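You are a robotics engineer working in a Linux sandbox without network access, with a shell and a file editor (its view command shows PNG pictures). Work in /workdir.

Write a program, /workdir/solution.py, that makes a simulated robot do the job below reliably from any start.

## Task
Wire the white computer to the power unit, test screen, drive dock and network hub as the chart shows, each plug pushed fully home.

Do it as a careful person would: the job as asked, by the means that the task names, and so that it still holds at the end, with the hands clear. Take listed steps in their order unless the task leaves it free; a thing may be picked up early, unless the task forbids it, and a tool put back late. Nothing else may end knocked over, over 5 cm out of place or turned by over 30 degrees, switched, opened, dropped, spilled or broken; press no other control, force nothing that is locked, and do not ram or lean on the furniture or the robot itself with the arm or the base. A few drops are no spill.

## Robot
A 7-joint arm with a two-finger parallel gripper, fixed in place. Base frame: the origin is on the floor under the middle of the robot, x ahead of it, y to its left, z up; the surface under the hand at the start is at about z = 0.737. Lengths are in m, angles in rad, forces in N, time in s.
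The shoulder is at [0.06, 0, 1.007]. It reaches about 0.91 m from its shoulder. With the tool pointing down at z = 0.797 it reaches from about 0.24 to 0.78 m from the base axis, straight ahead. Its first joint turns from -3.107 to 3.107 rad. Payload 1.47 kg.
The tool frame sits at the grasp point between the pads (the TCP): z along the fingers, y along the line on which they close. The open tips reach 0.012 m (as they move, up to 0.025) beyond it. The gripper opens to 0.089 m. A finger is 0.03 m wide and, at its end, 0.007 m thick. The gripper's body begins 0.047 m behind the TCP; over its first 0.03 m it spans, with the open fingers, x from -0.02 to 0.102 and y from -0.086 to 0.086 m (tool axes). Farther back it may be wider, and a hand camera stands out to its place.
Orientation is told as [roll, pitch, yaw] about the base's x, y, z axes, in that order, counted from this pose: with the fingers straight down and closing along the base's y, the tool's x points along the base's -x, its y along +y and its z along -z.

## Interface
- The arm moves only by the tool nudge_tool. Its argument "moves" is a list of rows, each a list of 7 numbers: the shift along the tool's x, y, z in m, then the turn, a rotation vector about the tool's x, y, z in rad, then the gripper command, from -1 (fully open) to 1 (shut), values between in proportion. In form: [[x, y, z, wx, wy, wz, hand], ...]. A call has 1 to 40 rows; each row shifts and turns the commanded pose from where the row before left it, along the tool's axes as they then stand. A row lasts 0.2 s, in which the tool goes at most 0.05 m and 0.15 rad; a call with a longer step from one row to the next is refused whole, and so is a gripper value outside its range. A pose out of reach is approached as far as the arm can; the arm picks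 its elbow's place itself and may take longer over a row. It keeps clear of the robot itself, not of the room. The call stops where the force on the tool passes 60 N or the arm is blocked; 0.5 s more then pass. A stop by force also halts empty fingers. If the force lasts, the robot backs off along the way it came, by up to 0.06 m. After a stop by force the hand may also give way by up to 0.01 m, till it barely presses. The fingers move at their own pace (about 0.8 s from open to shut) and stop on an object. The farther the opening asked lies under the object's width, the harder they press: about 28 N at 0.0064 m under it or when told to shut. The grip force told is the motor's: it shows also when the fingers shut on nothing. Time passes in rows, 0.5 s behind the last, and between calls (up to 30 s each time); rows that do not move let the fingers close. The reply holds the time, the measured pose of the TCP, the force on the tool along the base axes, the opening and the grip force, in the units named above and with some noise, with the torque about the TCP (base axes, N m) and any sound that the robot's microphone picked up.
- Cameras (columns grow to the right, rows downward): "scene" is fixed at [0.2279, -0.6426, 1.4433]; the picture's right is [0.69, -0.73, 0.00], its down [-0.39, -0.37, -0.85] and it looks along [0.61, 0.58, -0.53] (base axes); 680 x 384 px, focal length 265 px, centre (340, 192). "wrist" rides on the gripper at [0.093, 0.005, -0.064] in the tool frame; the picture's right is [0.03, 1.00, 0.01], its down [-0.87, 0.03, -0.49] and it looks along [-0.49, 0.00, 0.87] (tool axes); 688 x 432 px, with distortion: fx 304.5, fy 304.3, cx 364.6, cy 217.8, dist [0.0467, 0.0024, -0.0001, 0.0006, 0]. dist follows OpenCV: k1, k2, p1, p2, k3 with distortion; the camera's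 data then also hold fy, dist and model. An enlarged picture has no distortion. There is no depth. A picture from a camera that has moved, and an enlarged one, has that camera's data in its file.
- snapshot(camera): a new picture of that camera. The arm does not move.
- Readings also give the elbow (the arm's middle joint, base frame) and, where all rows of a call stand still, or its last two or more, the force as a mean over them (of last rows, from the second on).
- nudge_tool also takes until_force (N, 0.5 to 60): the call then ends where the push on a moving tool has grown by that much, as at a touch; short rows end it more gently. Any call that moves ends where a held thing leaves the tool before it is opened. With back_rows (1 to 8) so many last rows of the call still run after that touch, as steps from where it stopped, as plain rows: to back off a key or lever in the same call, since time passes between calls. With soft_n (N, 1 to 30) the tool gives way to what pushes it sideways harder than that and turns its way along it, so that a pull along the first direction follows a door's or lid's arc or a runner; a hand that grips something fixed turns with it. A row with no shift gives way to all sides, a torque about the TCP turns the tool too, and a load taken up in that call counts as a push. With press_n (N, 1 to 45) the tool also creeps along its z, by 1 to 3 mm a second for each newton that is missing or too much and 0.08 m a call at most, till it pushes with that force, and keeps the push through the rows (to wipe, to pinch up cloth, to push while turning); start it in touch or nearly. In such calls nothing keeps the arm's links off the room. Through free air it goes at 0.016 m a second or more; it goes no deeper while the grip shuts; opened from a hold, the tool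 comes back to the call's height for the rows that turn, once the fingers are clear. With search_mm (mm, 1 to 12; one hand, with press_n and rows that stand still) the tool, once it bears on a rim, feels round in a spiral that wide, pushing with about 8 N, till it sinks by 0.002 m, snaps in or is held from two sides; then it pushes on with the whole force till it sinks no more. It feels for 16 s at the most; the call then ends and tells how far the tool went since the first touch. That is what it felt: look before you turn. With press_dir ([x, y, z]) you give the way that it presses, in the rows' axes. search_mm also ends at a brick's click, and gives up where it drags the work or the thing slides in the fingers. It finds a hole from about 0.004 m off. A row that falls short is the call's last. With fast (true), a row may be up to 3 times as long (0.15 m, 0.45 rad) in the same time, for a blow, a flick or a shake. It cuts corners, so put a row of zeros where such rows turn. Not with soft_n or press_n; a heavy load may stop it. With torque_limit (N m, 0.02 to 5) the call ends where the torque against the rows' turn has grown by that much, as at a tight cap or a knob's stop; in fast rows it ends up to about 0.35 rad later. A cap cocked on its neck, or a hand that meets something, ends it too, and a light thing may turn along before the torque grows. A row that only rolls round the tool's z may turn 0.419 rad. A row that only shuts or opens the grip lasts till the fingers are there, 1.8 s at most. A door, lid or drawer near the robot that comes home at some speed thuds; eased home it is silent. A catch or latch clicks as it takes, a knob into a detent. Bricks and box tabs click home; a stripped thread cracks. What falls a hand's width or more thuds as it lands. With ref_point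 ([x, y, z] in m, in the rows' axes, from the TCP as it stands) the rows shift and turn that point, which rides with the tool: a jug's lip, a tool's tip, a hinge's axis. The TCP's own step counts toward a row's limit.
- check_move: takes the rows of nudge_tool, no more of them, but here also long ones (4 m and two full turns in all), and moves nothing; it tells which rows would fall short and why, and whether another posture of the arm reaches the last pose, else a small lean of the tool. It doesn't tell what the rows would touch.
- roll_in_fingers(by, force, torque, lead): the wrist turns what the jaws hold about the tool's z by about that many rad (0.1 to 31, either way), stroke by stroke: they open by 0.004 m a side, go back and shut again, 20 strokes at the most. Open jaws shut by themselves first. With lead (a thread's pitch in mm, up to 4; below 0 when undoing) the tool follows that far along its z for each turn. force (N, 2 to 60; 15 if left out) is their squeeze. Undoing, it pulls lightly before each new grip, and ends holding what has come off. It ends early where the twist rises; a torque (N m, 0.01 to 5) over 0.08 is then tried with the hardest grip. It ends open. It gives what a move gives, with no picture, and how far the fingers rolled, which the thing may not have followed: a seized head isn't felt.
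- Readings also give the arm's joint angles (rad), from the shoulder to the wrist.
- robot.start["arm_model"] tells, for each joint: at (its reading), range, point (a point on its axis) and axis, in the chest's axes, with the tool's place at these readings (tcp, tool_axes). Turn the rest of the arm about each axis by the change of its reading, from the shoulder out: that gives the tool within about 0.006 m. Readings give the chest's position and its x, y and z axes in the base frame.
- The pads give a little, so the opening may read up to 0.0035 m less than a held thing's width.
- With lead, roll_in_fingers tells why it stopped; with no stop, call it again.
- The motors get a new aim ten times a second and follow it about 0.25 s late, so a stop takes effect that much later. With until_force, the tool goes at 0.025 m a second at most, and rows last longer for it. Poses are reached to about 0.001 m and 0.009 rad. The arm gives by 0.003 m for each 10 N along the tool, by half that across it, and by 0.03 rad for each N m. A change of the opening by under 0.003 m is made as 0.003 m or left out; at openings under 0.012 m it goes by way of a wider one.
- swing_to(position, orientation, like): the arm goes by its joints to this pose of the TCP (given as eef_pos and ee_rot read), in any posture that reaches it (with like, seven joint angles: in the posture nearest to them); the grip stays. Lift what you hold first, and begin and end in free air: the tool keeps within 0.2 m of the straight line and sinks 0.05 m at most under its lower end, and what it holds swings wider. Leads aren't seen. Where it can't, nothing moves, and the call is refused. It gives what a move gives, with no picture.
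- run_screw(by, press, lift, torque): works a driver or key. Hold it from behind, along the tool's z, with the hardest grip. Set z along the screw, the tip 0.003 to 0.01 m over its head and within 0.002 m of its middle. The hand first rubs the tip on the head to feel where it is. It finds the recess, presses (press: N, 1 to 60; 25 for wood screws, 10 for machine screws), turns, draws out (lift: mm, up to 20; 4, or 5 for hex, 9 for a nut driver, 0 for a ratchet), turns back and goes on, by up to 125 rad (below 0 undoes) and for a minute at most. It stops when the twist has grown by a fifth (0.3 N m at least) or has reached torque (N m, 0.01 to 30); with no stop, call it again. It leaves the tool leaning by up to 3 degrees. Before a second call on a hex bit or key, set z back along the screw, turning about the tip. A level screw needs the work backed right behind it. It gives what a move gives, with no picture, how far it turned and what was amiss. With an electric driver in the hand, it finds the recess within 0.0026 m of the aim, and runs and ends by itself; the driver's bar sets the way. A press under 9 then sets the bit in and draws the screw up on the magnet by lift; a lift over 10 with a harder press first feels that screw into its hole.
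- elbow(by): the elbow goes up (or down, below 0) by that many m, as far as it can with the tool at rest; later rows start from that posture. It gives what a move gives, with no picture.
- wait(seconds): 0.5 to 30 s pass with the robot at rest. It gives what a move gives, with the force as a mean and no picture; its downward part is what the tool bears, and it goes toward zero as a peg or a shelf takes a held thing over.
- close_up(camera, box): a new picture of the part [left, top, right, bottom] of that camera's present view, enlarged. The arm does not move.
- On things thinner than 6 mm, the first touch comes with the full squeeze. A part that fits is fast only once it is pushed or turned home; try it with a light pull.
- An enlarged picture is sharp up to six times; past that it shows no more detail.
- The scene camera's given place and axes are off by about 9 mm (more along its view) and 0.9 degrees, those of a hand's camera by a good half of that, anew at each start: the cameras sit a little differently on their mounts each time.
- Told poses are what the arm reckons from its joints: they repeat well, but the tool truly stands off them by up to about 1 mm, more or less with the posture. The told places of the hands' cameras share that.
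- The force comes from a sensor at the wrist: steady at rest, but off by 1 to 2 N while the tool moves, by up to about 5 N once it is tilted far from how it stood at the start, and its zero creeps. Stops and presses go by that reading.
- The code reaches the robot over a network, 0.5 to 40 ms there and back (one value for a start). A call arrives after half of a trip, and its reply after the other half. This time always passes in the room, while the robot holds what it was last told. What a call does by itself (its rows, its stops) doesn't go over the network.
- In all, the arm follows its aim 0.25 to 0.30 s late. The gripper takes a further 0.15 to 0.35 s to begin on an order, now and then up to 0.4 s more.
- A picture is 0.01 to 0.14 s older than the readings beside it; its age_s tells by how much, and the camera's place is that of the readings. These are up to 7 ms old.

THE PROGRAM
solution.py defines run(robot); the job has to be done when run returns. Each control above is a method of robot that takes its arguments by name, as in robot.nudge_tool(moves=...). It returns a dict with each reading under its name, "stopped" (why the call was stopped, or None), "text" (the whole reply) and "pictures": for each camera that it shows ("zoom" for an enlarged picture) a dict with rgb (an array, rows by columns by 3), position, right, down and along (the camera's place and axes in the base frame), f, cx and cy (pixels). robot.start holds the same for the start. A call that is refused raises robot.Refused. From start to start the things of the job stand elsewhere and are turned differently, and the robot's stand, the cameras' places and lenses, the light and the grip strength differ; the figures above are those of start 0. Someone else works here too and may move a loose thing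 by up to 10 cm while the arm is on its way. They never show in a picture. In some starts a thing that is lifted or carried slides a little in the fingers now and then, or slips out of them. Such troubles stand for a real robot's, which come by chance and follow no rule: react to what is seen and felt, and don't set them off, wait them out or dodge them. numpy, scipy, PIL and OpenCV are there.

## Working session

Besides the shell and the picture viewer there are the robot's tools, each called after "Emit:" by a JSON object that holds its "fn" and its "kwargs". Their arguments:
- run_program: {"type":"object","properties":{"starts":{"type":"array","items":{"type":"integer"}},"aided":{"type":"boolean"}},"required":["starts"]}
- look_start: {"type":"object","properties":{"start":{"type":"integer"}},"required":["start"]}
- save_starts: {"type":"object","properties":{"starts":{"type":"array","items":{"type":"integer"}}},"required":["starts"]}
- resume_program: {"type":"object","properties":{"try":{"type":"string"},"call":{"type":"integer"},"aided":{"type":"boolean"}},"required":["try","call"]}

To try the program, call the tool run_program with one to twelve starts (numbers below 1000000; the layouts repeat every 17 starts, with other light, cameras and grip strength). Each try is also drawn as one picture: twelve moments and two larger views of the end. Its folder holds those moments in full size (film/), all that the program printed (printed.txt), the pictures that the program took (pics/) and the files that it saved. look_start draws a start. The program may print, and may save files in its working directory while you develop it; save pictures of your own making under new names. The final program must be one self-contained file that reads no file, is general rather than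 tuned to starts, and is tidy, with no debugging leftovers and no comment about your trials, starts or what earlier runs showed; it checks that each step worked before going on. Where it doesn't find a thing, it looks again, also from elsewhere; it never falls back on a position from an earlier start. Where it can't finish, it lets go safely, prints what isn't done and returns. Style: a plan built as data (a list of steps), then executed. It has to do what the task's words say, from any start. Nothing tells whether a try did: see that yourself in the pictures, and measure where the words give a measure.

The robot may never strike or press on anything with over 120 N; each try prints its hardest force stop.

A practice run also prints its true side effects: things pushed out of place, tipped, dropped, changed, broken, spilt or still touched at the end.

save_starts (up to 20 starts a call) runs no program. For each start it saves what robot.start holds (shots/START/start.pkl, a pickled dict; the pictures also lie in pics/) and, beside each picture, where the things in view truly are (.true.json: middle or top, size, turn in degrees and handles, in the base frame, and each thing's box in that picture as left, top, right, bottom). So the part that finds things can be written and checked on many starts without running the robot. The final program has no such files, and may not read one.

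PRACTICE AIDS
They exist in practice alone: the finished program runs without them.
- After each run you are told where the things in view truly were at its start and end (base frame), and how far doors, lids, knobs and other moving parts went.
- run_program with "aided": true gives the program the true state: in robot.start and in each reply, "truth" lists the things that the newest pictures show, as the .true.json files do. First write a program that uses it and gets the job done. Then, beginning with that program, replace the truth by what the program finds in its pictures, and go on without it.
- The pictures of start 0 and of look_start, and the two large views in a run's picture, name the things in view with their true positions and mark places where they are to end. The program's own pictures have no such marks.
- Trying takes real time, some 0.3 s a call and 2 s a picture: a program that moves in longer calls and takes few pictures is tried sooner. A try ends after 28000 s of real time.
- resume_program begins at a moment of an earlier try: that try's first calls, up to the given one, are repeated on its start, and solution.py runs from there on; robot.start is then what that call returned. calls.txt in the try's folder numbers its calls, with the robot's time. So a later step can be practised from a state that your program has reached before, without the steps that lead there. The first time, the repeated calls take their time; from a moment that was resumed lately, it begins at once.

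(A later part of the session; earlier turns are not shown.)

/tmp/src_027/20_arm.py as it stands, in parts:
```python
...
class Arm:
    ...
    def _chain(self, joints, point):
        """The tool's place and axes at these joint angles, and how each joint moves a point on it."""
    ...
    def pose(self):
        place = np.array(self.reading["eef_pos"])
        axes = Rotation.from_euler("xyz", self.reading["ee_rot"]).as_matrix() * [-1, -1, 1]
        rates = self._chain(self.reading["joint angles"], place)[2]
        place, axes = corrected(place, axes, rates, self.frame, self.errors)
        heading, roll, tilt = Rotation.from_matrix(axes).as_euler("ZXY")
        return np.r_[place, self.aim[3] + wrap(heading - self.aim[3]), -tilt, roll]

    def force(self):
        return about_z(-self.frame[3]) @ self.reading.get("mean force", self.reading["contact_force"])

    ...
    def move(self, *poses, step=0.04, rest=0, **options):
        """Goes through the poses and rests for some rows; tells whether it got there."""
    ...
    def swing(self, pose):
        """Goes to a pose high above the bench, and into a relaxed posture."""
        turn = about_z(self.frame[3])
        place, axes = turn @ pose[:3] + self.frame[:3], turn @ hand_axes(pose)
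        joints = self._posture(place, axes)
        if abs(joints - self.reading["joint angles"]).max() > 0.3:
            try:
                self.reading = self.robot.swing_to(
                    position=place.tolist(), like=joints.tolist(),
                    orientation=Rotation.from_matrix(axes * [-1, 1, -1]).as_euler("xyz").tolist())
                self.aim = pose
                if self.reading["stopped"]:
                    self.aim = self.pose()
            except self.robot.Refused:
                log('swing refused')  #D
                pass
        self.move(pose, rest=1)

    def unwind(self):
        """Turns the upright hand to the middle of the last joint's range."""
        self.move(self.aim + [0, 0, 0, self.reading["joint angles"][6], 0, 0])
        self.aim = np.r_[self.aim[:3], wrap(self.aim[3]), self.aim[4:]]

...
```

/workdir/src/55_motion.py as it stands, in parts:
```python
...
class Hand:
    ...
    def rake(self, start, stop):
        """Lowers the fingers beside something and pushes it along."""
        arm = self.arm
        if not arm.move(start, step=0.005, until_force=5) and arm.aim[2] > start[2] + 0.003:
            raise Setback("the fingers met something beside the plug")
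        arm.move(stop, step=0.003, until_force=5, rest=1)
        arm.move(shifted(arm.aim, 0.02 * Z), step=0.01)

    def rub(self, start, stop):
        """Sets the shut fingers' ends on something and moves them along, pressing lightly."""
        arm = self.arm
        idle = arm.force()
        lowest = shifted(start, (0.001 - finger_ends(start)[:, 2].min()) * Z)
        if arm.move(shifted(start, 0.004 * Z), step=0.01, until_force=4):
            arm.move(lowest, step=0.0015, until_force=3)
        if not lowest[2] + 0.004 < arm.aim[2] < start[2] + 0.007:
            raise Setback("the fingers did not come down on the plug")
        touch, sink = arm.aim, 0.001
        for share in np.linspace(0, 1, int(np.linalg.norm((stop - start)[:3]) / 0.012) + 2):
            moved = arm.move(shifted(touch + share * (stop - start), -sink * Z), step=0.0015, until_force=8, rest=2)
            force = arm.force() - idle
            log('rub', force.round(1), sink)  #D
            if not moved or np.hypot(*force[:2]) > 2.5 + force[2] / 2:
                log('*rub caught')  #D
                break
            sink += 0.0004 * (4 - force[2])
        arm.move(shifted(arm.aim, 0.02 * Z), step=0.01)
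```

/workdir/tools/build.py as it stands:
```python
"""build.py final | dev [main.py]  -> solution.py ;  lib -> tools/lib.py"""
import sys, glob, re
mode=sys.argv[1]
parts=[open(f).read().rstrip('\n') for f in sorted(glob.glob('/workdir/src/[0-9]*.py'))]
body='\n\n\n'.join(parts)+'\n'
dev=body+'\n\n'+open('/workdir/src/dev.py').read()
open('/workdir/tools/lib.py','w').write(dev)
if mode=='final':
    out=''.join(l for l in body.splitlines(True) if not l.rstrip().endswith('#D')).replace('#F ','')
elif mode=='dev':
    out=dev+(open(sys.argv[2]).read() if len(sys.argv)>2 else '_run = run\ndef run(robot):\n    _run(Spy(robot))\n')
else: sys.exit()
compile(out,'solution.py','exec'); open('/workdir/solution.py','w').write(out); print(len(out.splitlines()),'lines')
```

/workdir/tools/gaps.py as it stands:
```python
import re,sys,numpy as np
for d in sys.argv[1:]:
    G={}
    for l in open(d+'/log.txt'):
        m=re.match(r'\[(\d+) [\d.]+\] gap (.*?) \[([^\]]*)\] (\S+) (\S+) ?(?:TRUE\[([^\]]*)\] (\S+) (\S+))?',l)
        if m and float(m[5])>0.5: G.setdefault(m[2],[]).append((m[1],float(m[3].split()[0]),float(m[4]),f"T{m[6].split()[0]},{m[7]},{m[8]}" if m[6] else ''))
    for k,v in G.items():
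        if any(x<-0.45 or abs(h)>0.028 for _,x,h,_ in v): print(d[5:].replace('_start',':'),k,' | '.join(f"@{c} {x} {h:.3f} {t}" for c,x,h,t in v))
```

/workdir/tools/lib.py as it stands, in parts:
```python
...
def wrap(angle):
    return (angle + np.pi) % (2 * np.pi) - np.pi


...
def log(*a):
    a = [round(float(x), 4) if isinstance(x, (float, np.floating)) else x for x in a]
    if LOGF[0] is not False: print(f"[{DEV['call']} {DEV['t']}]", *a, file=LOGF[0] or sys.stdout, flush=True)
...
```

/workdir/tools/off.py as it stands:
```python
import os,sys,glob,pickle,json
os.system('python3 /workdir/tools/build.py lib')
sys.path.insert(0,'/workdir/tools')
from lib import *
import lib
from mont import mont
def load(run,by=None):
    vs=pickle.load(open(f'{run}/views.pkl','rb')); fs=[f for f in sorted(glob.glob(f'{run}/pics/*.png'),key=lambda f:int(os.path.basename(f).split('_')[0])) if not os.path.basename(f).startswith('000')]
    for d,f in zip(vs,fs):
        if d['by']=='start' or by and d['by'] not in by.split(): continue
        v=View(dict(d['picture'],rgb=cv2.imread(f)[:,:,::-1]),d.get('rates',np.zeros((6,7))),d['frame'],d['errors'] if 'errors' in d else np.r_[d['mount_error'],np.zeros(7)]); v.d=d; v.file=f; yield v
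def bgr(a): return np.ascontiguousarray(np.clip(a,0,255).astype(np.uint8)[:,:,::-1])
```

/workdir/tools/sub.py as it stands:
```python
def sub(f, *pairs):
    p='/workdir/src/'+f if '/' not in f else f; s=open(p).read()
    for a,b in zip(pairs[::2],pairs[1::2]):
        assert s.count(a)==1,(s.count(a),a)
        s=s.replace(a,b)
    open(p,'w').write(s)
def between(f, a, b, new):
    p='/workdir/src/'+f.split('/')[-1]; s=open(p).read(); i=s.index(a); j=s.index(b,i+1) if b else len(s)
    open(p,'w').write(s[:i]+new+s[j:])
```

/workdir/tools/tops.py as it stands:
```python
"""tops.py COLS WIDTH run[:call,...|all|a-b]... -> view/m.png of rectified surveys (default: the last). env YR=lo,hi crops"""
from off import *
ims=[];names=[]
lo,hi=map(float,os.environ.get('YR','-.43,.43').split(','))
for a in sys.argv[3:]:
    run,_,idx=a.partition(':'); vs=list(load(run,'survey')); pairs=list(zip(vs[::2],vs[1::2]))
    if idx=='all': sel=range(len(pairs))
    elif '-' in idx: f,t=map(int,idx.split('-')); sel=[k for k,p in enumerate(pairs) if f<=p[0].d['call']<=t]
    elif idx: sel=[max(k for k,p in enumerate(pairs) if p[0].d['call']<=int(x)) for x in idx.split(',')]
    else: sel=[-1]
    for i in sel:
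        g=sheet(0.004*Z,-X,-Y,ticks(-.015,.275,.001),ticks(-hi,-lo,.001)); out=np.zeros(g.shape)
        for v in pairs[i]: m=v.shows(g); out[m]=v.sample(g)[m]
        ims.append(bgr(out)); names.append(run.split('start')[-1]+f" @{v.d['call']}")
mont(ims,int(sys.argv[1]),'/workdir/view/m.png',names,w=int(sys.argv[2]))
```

View /workdir/shots/14/pics/000_scene.png

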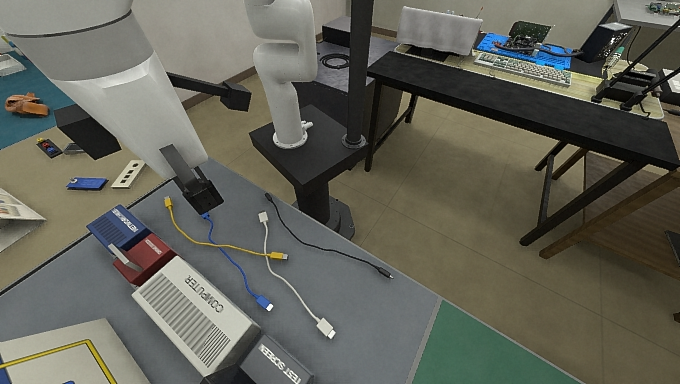

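```bash
cd /workdir && tools/py - <<'E'
from sub import *
between('20_arm.py','''        if abs(joints - self.reading["joint angles"]).max() > 0.3:''','''    def unwind(''','''        for stages in (1, 4):  # a change too wide for one swing is made in several
            if abs(joints - self.reading["joint angles"]).max() > 0.3:
                all(map(self._swing_to, np.linspace(self.reading["joint angles"], joints, stages + 1)[1:]))
                self.aim = pose
                self.aim = self.pose()
        self.move(pose, rest=1)

    def _swing_to(self, joints):
        place, axes, _ = self._chain(joints, np.zeros(3))
        try:
            self.reading = self.robot.swing_to(
                position=place.tolist(), like=joints.tolist(),
                orientation=Rotation.from_matrix(axes * [-1, 1, -1]).as_euler("xyz").tolist())
        except self.robot.Refused:
            log('swing refused')  #D
            return False
        return not self.reading["stopped"]

''')
sub('src/55_motion.py','''        arm.move(stop, step=0.003, until_force=5, rest=1)
''','''        idle = arm.force()
        for _ in range(4):  # a brief jolt is no reason to give up
            if arm.move(stop, step=0.003, until_force=5, rest=1) or np.linalg.norm(arm.force() - idle) > 2.5:
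                break
''')
E
sed -n '/    def swing(/,/    def _swing_to/p' src/20_arm.py; python3 tools/build.py dev
```

```text
    def swing(self, pose):
        """Goes to a pose high above the bench, and into a relaxed posture."""
        turn = about_z(self.frame[3])
        place, axes = turn @ pose[:3] + self.frame[:3], turn @ hand_axes(pose)
        joints = self._posture(place, axes)
        for stages in (1, 4):  # a change too wide for one swing is made in several
            if abs(joints - self.reading["joint angles"]).max() > 0.3:
                all(map(self._swing_to, np.linspace(self.reading["joint angles"], joints, stages + 1)[1:]))
                self.aim = pose
                self.aim = self.pose()
        self.move(pose, rest=1)

    def _swing_to(self, joints):
1515 lines
```

```bash
cd /workdir && tools/py - <<'E'
from sub import *
between('20_arm.py','''                all(map(self._swing_to''','''    def unwind(''','''                self._swing_through(np.linspace(self.reading["joint angles"], joints, stages + 1)[1:])
        self.move(pose, rest=1)

    def _swing_through(self, postures):
        for joints in postures:
            place, axes, _ = self._chain(joints, np.zeros(3))
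            try:
                self.reading = self.robot.swing_to(
                    position=place.tolist(), like=joints.tolist(),
                    orientation=Rotation.from_matrix(axes * [-1, 1, -1]).as_euler("xyz").tolist())
            except self.robot.Refused:
                log('swing refused')  #D
                return
            self.aim = self.pose()
            self.aim[3] = wrap(self.aim[3])
            if self.reading["stopped"]:
                log('*swing STOPPED', self.reading["stopped"])  #D
                return

''')
E
python3 tools/build.py dev
```

```text
1518 lines
```

Emit:
{"fn": "run_program", "kwargs": {"starts": [3403,3413,3414,3404,3415,3402,3407,3410,3416,3408], "aided": true}}

```text
start 3403: the program ran to its end; ended at 798 s after 553 calls; force stops 0; side effects: none; picture: runs/029_start3403/film.png
truly, at the start (base frame, m): black lead middle [0.551, 0.273, 0.739]; black plug middle [0.463, 0.441, 0.742], turned 54.0 degrees; black plug middle [0.551, 0.083, 0.742], turned 162.0 degrees; yellow lead middle [0.504, 0.179, 0.739]; yellow plug middle [0.463, 0.362, 0.742], turned 30.0 degrees; yellow plug middle [0.436, 0.017, 0.742], turned 130.0 degrees; white lead middle [0.514, 0.428, 0.74]; white plug middle [0.496, 0.589, 0.741], turned 11.0 degrees; white plug middle [0.523, 0.265, 0.742], turned 177.0 degrees; blue lead middle [0.612, 0.142, 0.739]; blue plug middle [0.587, 0.299, 0.741], turned 11.0 degrees; blue plug middle [0.604, -0.014, 0.741], turned 168.0 degrees
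truly, at the end (base frame, m): black lead middle [0.555, 0.446, 0.752]; black plug middle [0.647, 0.559, 0.772], turned -92.0 degrees; black plug middle [0.635, 0.331, 0.772], turned -93.0 degrees; yellow lead middle [0.53, 0.052, 0.758]; yellow plug middle [0.627, 0.147, 0.772], turned -93.0 degrees; yellow plug middle [0.616, -0.065, 0.772], turned -93.0 degrees; white lead middle [0.561, 0.384, 0.759]; white plug middle [0.641, 0.439, 0.772], turned -93.0 degrees; white plug middle [0.632, 0.288, 0.772], turned -94.0 degrees; blue lead middle [0.543, 0.136, 0.76]; blue plug middle [0.628, 0.194, 0.772], turned -93.0 degrees; blue plug middle [0.62, 0.058, 0.771], turned -93.0 degrees
All eight plugs are home.

start 3413: the program ran to its end; ended at 595 s after 426 calls; force stops 0; side effects: none; picture: runs/029_start3413/film.png
truly, at the start (base frame, m): black lead middle [0.423, 0.294, 0.747]; black plug middle [0.329, 0.467, 0.747], turned 28.0 degrees; black plug middle [0.463, 0.108, 0.747], turned 174.0 degrees; yellow lead middle [0.476, 0.215, 0.745]; yellow plug middle [0.435, 0.4, 0.748], turned -11.0 degrees; yellow plug middle [0.525, 0.028, 0.748], turned -170.0 degrees; white lead middle [0.383, 0.402, 0.744]; white plug middle [0.376, 0.566, 0.747], turned 3.0 degrees; white plug middle [0.39, 0.237, 0.747], turned -177.0 degrees; blue lead middle [0.485, 0.086, 0.746]; blue plug middle [0.535, 0.237, 0.747], turned -19.0 degrees; blue plug middle [0.466, -0.071, 0.746], turned -171.0 degrees
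truly, at the end (base frame, m): black lead middle [0.429, 0.466, 0.759]; black plug middle [0.51, 0.581, 0.777], turned -86.0 degrees; black plug middle [0.527, 0.353, 0.777], turned -86.0 degrees; yellow lead middle [0.457, 0.06, 0.763]; yellow plug middle [0.542, 0.17, 0.777], turned -86.0 degrees; yellow plug middle [0.557, -0.042, 0.778], turned -86.0 degrees; white lead middle [0.442, 0.386, 0.768]; white plug middle [0.519, 0.461, 0.777], turned -86.0 degrees; white plug middle [0.53, 0.31, 0.778], turned -86.0 degrees; blue lead middle [0.461, 0.15, 0.765]; blue plug middle [0.537, 0.216, 0.777], turned -86.0 degrees; blue plug middle [0.547, 0.08, 0.777], turned -86.0 degrees
All eight plugs are home.

start 3414: the program ran to its end; ended at 861 s after 604 calls; force stops 0; side effects: none; picture: runs/029_start3414/film.png
truly, at the start (base frame, m): black lead middle [0.257, 0.381, 0.749]; black plug middle [0.187, 0.561, 0.752], turned 5.0 degrees; black plug middle [0.265, 0.196, 0.752], turned 167.0 degrees; yellow lead middle [0.461, 0.211, 0.75]; yellow plug middle [0.35, 0.367, 0.752], turned 38.0 degrees; yellow plug middle [0.483, 0.04, 0.752], turned 152.0 degrees; white lead middle [0.363, 0.4, 0.749]; white plug middle [0.355, 0.561, 0.751], turned 10.0 degrees; white plug middle [0.309, 0.255, 0.751], turned 149.0 degrees; blue lead middle [0.44, 0.278, 0.748]; blue plug middle [0.428, 0.434, 0.751], turned 17.0 degrees; blue plug middle [0.434, 0.125, 0.751], turned -174.0 degrees
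truly, at the end (base frame, m): black lead middle [0.33, 0.539, 0.767]; black plug middle [0.391, 0.669, 0.781], turned -76.0 degrees; black plug middle [0.447, 0.449, 0.782], turned -76.0 degrees; yellow lead middle [0.438, 0.144, 0.76]; yellow plug middle [0.494, 0.271, 0.781], turned -77.0 degrees; yellow plug middle [0.547, 0.064, 0.782], turned -75.0 degrees; white lead middle [0.373, 0.438, 0.772]; white plug middle [0.42, 0.553, 0.781], turned -76.0 degrees; white plug middle [0.458, 0.406, 0.782], turned -76.0 degrees; blue lead middle [0.42, 0.239, 0.767]; blue plug middle [0.481, 0.315, 0.781], turned -76.0 degrees; blue plug middle [0.515, 0.183, 0.782], turned -75.0 degrees
All eight plugs are home.

start 3404: the program ran to its end; ended at 628 s after 430 calls; force stops 0; side effects: none; picture: runs/029_start3404/film.png
truly, at the start (base frame, m): black lead middle [0.338, 0.306, 0.731]; black plug middle [0.368, 0.117, 0.737], turned -162.0 degrees; yellow lead middle [0.333, -0.036, 0.728]; yellow plug middle [0.411, 0.121, 0.738], turned -51.0 degrees; yellow plug middle [0.378, -0.212, 0.738], turned -136.0 degrees; white lead middle [0.439, 0.148, 0.734]; white plug middle [0.421, 0.311, 0.737], turned 11.0 degrees; white plug middle [0.449, -0.016, 0.737], turned -177.0 degrees; blue lead middle [0.525, 0.087, 0.734]; blue plug middle [0.514, 0.242, 0.736], turned 20.0 degrees; blue plug middle [0.524, -0.067, 0.736], turned 158.0 degrees; cream top shell middle [0.46, -0.386, 0.736], turned -146.0 degrees; blue circuit board middle [0.618, -0.368, 0.751], turned -41.0 degrees; rib rest middle [0.62, -0.37, 0.736], turned -41.0 degrees
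truly, at the end (base frame, m): black lead middle [0.511, 0.346, 0.749]; black plug middle [0.602, 0.454, 0.767], turned -91.0 degrees; black plug middle [0.6, 0.226, 0.767], turned -91.0 degrees; yellow lead middle [0.507, -0.055, 0.751]; yellow plug middle [0.599, 0.042, 0.768], turned -90.0 degrees; yellow plug middle [0.597, -0.171, 0.767], turned -91.0 degrees; white lead middle [0.518, 0.267, 0.757]; white plug middle [0.6, 0.334, 0.767], turned -91.0 degrees; white plug middle [0.599, 0.182, 0.767], turned -91.0 degrees; blue lead middle [0.517, 0.023, 0.752]; blue plug middle [0.598, 0.088, 0.767], turned -90.0 degrees; blue plug middle [0.597, -0.048, 0.767], turned -91.0 degrees
All eight plugs are home.

start 3415: the program ran to its end; ended at 761 s after 558 calls; force stops 0; side effects: none; picture: runs/029_start3415/film.png
truly, at the start (base frame, m): black lead middle [0.494, 0.225, 0.747]; black plug middle [0.531, 0.404, 0.75], turned -38.0 degrees; black plug middle [0.507, 0.03, 0.75], turned 175.0 degrees; yellow lead middle [0.426, -0.002, 0.747]; yellow plug middle [0.465, 0.187, 0.75], turned -18.0 degrees; yellow plug middle [0.465, -0.185, 0.75], turned -139.0 degrees; white lead middle [0.584, 0.137, 0.747]; white plug middle [0.564, 0.299, 0.749], turned 17.0 degrees; white plug middle [0.595, -0.028, 0.749], turned -175.0 degrees; blue lead middle [0.56, -0.026, 0.747]; blue plug middle [0.563, 0.134, 0.749], turned -1.0 degrees; blue plug middle [0.557, -0.185, 0.749], turned 179.0 degrees
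truly, at the end (base frame, m): black lead middle [0.556, 0.347, 0.763]; black plug middle [0.646, 0.456, 0.78], turned -90.0 degrees; black plug middle [0.646, 0.228, 0.78], turned -90.0 degrees; yellow lead middle [0.556, -0.055, 0.767]; yellow plug middle [0.647, 0.044, 0.78], turned -90.0 degrees; yellow plug middle [0.647, -0.169, 0.78], turned -91.0 degrees; white lead middle [0.565, 0.264, 0.763]; white plug middle [0.646, 0.336, 0.78], turned -90.0 degrees; white plug middle [0.645, 0.184, 0.78], turned -90.0 degrees; blue lead middle [0.564, 0.028, 0.77]; blue plug middle [0.645, 0.09, 0.78], turned -90.0 degrees; blue plug middle [0.645, -0.046, 0.78], turned -90.0 degrees
All eight plugs are home.

start 3402: the program ran to its end; ended at 1289 s after 840 calls; force stops 0; side effects: none; picture: runs/029_start3402/film.png
truly, at the start (base frame, m): black lead middle [0.404, 0.329, 0.739]; black plug middle [0.378, 0.521, 0.741], turned -16.0 degrees; black plug middle [0.485, 0.156, 0.741], turned -135.0 degrees; yellow lead middle [0.382, 0.194, 0.739]; yellow plug middle [0.446, 0.375, 0.748], turned -29.0 degrees; yellow plug middle [0.363, -0.001, 0.742], turned 179.0 degrees; white lead middle [0.456, 0.499, 0.738]; white plug middle [0.545, 0.594, 0.741], turned -77.0 degrees; white plug middle [0.477, 0.352, 0.741], turned -143.0 degrees; blue lead middle [0.534, 0.153, 0.738]; blue plug middle [0.554, 0.308, 0.74], turned 1.0 degrees; blue plug middle [0.459, 0.025, 0.74], turned 129.0 degrees
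truly, at the end (base frame, m): black lead middle [0.551, 0.412, 0.764]; black plug middle [0.604, 0.57, 0.771], turned -87.0 degrees; black plug middle [0.597, 0.343, 0.771], turned -90.0 degrees; yellow lead middle [0.542, 0.117, 0.767]; yellow plug middle [0.542, 0.316, 0.763], turned -9.0 degrees; yellow plug middle [0.586, -0.052, 0.771], turned -94.0 degrees; white lead middle [0.517, 0.39, 0.765]; white plug middle [0.6, 0.452, 0.771], turned -92.0 degrees; white plug middle [0.595, 0.3, 0.771], turned -92.0 degrees; blue lead middle [0.512, 0.15, 0.752]; blue plug middle [0.592, 0.206, 0.771], turned -92.0 degrees; blue plug middle [0.588, 0.07, 0.771], turned -92.0 degrees
Not done: plug in the yellow network lead

start 3407: the program ran to its end; ended at 589 s after 428 calls; force stops 0; side effects: none; picture: runs/029_start3407/film.png
truly, at the start (base frame, m): black lead middle [0.465, 0.378, 0.75]; black plug middle [0.455, 0.184, 0.753], turned 169.0 degrees; yellow lead middle [0.555, 0.206, 0.752]; yellow plug middle [0.612, 0.387, 0.753], turned 1.0 degrees; yellow plug middle [0.431, 0.063, 0.753], turned 140.0 degrees; white lead middle [0.55, 0.33, 0.75]; white plug middle [0.494, 0.485, 0.752], turned 20.0 degrees; white plug middle [0.606, 0.176, 0.752], turned -160.0 degrees; blue lead middle [0.593, 0.136, 0.75]; blue plug middle [0.586, 0.295, 0.753], turned -2.0 degrees; blue plug middle [0.611, -0.022, 0.752], turned -173.0 degrees
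truly, at the end (base frame, m): black lead middle [0.535, 0.425, 0.764]; black plug middle [0.614, 0.541, 0.783], turned -85.0 degrees; black plug middle [0.634, 0.314, 0.783], turned -85.0 degrees; yellow lead middle [0.57, 0.026, 0.768]; yellow plug middle [0.651, 0.131, 0.783], turned -85.0 degrees; yellow plug middle [0.67, -0.082, 0.783], turned -85.0 degrees; white lead middle [0.55, 0.342, 0.766]; white plug middle [0.624, 0.421, 0.783], turned -85.0 degrees; white plug middle [0.637, 0.27, 0.783], turned -85.0 degrees; blue lead middle [0.571, 0.108, 0.77]; blue plug middle [0.645, 0.176, 0.783], turned -85.0 degrees; blue plug middle [0.657, 0.04, 0.783], turned -85.0 degrees
All eight plugs are home.

start 3410: the program ran to its end; ended at 657 s after 448 calls; force stops 0; side effects: none; picture: runs/029_start3410/film.png
truly, at the start (base frame, m): black lead middle [0.418, 0.415, 0.736]; black plug middle [0.369, 0.606, 0.739], turned 17.0 degrees; black plug middle [0.414, 0.222, 0.739], turned 166.0 degrees; yellow lead middle [0.491, 0.253, 0.736]; yellow plug middle [0.596, 0.407, 0.739], turned -53.0 degrees; yellow plug middle [0.43, 0.068, 0.739], turned 164.0 degrees; white lead middle [0.469, 0.38, 0.736]; white plug middle [0.483, 0.544, 0.738], turned -4.0 degrees; white plug middle [0.461, 0.215, 0.738], turned 180.0 degrees; blue lead middle [0.504, 0.104, 0.736]; blue plug middle [0.567, 0.247, 0.738], turned -23.0 degrees; blue plug middle [0.5, -0.039, 0.738], turned -144.0 degrees
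truly, at the end (base frame, m): black lead middle [0.508, 0.496, 0.752]; black plug middle [0.6, 0.602, 0.769], turned -91.0 degrees; black plug middle [0.594, 0.375, 0.769], turned -92.0 degrees; yellow lead middle [0.496, 0.092, 0.754]; yellow plug middle [0.591, 0.19, 0.769], turned -91.0 degrees; yellow plug middle [0.585, -0.022, 0.769], turned -92.0 degrees; white lead middle [0.512, 0.415, 0.759]; white plug middle [0.597, 0.482, 0.769], turned -92.0 degrees; white plug middle [0.593, 0.33, 0.769], turned -92.0 degrees; blue lead middle [0.51, 0.178, 0.757]; blue plug middle [0.59, 0.237, 0.769], turned -92.0 degrees; blue plug middle [0.586, 0.101, 0.769], turned -91.0 degrees
All eight plugs are home.

start 3416: the program ran to its end; ended at 697 s after 486 calls; force stops 0; side effects: none; picture: runs/029_start3416/film.png
truly, at the start (base frame, m): black lead middle [0.416, 0.363, 0.74]; black plug middle [0.279, 0.494, 0.741], turned 59.0 degrees; black plug middle [0.44, 0.19, 0.742], turned 159.0 degrees; yellow lead middle [0.454, 0.195, 0.739]; yellow plug middle [0.496, 0.375, 0.742], turned -12.0 degrees; yellow plug middle [0.437, 0.003, 0.742], turned 176.0 degrees; white lead middle [0.502, 0.39, 0.738]; white plug middle [0.48, 0.553, 0.741], turned 12.0 degrees; white plug middle [0.499, 0.227, 0.741], turned 174.0 degrees; blue lead middle [0.576, 0.141, 0.738]; blue plug middle [0.561, 0.299, 0.74], turned 1.0 degrees; blue plug middle [0.602, -0.016, 0.74], turned -170.0 degrees
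truly, at the end (base frame, m): black lead middle [0.42, 0.5, 0.758]; black plug middle [0.479, 0.628, 0.771], turned -75.0 degrees; black plug middle [0.538, 0.408, 0.771], turned -75.0 degrees; yellow lead middle [0.526, 0.118, 0.758]; yellow plug middle [0.587, 0.231, 0.771], turned -75.0 degrees; yellow plug middle [0.642, 0.025, 0.771], turned -75.0 degrees; white lead middle [0.449, 0.425, 0.76]; white plug middle [0.51, 0.512, 0.771], turned -75.0 degrees; white plug middle [0.549, 0.366, 0.772], turned -75.0 degrees; blue lead middle [0.511, 0.194, 0.758]; blue plug middle [0.573, 0.275, 0.771], turned -75.0 degrees; blue plug middle [0.608, 0.144, 0.771], turned -75.0 degrees
All eight plugs are home.

start 3408: the program ran to its end; ended at 688 s after 475 calls; force stops 0; side effects: none; picture: runs/029_start3408/film.png
truly, at the start (base frame, m): black lead middle [0.52, 0.288, 0.75]; black plug middle [0.58, 0.44, 0.753], turned -58.0 degrees; black plug middle [0.516, 0.099, 0.753], turned 171.0 degrees; yellow lead middle [0.345, 0.228, 0.741]; yellow plug middle [0.419, 0.367, 0.755], turned -70.0 degrees; yellow plug middle [0.394, 0.049, 0.754], turned -150.0 degrees; white lead middle [0.469, 0.39, 0.75]; white plug middle [0.53, 0.517, 0.753], turned -50.0 degrees; white plug middle [0.514, 0.243, 0.753], turned -149.0 degrees; blue lead middle [0.591, 0.087, 0.75]; blue plug middle [0.589, 0.246, 0.752], turned 7.0 degrees; blue plug middle [0.559, -0.066, 0.752], turned 160.0 degrees
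truly, at the end (base frame, m): black lead middle [0.551, 0.457, 0.767]; black plug middle [0.647, 0.555, 0.783], turned -94.0 degrees; black plug middle [0.629, 0.328, 0.783], turned -95.0 degrees; yellow lead middle [0.517, 0.051, 0.769]; yellow plug middle [0.617, 0.144, 0.783], turned -95.0 degrees; yellow plug middle [0.6, -0.068, 0.783], turned -95.0 degrees; white lead middle [0.55, 0.373, 0.773]; white plug middle [0.638, 0.435, 0.783], turned -94.0 degrees; white plug middle [0.626, 0.284, 0.783], turned -95.0 degrees; blue lead middle [0.533, 0.135, 0.77]; blue plug middle [0.618, 0.19, 0.783], turned -95.0 degrees; blue plug middle [0.608, 0.055, 0.783], turned -94.0 degrees
All eight plugs are home.
```

```bash
cd /workdir && python3 tools/summ.py runs/029_* | cut -c1-800; python3 tools/gaps.py runs/029_*
```

```text
029_start3402: ok; ok; ok; ok; ok; @250 covered; @251 drag blu 4 [-.12 -.01] [-.05 -.05]; @255 STOP draw_out:row 6: force; @269 high ; ok; ok; @361 covered; @361 !!yellow the lead cannot be got at; @375 covered; @375 !!yellow the lead cannot be got at; @390 covered; @390 !!yellow the lead cannot be got at; @404 covered; @404 !!yellow the lead cannot be got at; @419 covered; @419 !!yellow the lead cannot be got at; @434 covered; @434 !!yellow the lead cannot be got at; @448 covered; @448 !!yellow the lead cannot be got at; @463 covered; @463 !!yellow the lead cannot be got at; @478 covered; @478 !!yellow the lead cannot be got at; @511 covered; @511 !!yellow the lead cannot be got at; @525 covered; @525 !!yellow the lead cannot be got at; @540 covered; @540 !!yellow the lead cannot be got a
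029_start3403: @61 no grasp; @63 rake bla [-.19 .19 2.57] [-. .13] [.99 .03]; @79 high ; ok; @121 no grasp; @123 rake bla [-.11 -.01 -1.32] [-.08 .01] [.26 .3 ]; @136 no grasp; @138 slide bla [-.19 . -1.9 ] [ .03 -. ] [1. .03]; ok; ok; ok; @306 no grasp; @310 covered; @312 slide blu [-.03 -.26 -1.73] [-.08 .05] [. .7]; @339 no grasp; @343 covered; @345 rake blu [-.06 -.23 -1.76] [-.04 .02] [-.19 .7 ]; ok; ok; @448 high .06; ok; ok
029_start3404: ok; ok; ok; @161 no grasp; @163 slide whi [-.18 -.03 -1.73] [.03 .01] [1.25 .03]; @167 rub caught; @179 high ; ok; ok; @263 no grasp; @265 slide blu [-.18 .02 1.94] [.03 . ] [-1. .03]; ok; ok; ok
029_start3407: ok; ok; @117 covered; @122 high ; ok; @164 high ; @211 pressed .0005; ok(31N/21); ok; @264 covered; @265 drag blu 4 [-.1 .02] [-.02 -.07]; ok; ok; ok
029_start3408: ok; @86 high ; ok; @139 covered; ok; @189 covered; @190 drag whi 4 [-.16 .21] [-.03 -.06]; ok; @249 no grasp; @253 no grasp; @255 rake blu [-.05 -.31 -1.84] [-.05 .04] [-.27 .3 ]; ok; @311 covered; @312 drag blu 3 [-.09 . ] [-.05 -.05]; ok; ok; ok
029_start3410: ok; ok; @123 covered; @128 high ; ok; @173 covered; @174 drag whi 7 [-.16 .18] [-.03 -.06]; ok; ok; @278 covered; @279 drag blu 3 [-.07 .01] [-.05 -.05]; @283 STOP draw_out:row 6: force; @301 high .04; ok; ok; ok
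029_start3413: ok; ok; ok; ok; ok; ok; @299 no grasp; @303 threaded; @305 rake yel [-.04 -.23 -1.47] [-.06 -.03] [.1 1. ]; ok; ok
029_start3414: ok; ok; ok; ok; ok; @248 no grasp; @250 slide blu [-.05 .07 1.27] [-.1 -.07] [-.25 .03]; @258 rub caught; @260 STOP rise:row 2: force; @263 STOP rise:row 2: force; @266 STOP rise:row 2: force; @269 STOP rise:row 3: force; @280 threaded; @281 drag blu 4 [-.07 .01] [-.05 -.05]; @298 covered; @299 drag blu 3 [-.12 -.03] [-.05 -.05]; @301 STOP close_on:row 12: force; ok; ok; @393 refused; @404 covered; @405 drag yel 17 [-.11 -.17] [ .01 -.07]; ok; @461 LOST screen VIDEO inf; @477 pressed .0057; @478 LOST computer VIDEO inf; ok; @543 high -.11; ok
029_start3415: ok; @77 high ; ok; ok; @165 high .36; @187 mouth 21.1; @197 mouth 21.1; @207 mouth 21.1; @217 mouth 21.1; @226 rim 21.1; @235 rim 21.1; @243 rim 21.1; @251 rim 21.1; @260 rim 21.1; @269 rim 21.1; @277 rim 21.1; @278 width .0211; @292 laid out [-.06 .04]; @292 !!white the plug did not go in 17N/56; ok; ok; ok; ok; ok
029_start3416: ok; ok; @116 no grasp; ok; ok; @211 no grasp; @215 no grasp; @217 rake blu [-.06 -.34 -1.65] [-.04 .03] [-.08 .3 ]; ok; @292 mouth 16.8; @303 stuck 16.8; @307 LOST computer USB 2 inf; @307 !!blue the plug is not home 15N/12; @318 covered; @319 drag blu 4 [-.11 -.01] [-.05 -.05]; @323 STOP draw_out:row 6: force; @341 high ; ok; ok; ok
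029:3402 power 19 V @66 0.7 -0.001 T0.5,-0,90 | @484 0.6 0.079 T0.5,5,90 | @648 0.2 0.080 T0.5,5,90 | @819 0.5 0.079 T0.5,5,90
029:3402 computer 19 V @114 0.2 -0.006 T0.5,-0,90 | @488 0.2 0.029 T0.5,2,90 | @652 -0.2 0.029 T0.5,2,90 | @823 0.4 0.033 T0.5,2,90
029:3402 hub B @346 0.2 -0.044 T-0.1,-2,89 | @496 -0.2 -0.044 T-0.1,-2,89 | @660 -0.5 -0.044 T-0.1,-2,89 | @665 -0.1 -0.043 T-0.1,-2,92 | @831 -0.4 -0.043 T-0.1,-2,92
029:3407 screen VIDEO @195 -0.5 -0.004 T0.4,0,87 | @212 -0.0 0.009 T0.4,1,90 | @407 -0.2 0.002 T0.4,0,91
029:3414 computer VIDEO @195 -0.2 -0.006 T0.6,-0,90 | @465 -5.7 0.236 T-5.,14,97 | @574 0.1 -0.011 T0.6,-0,90 | @587 0.1 -0.011 T0.6,-0,90
029:3416 computer USB 2 @304 0.0 0.031 T-1.3,0,44 | @370 0.2 -0.003 T-0.1,0,91 | @471 0.2 -0.000 T-0.1,0,91
```

```bash
cd /workdir && YR=-0.12,0.38 tools/py tools/tops.py 3 480 runs/029_start3402:30,75,120,165,215,355 runs/029_start3414:205,245,275
```

```text
(no output)
```

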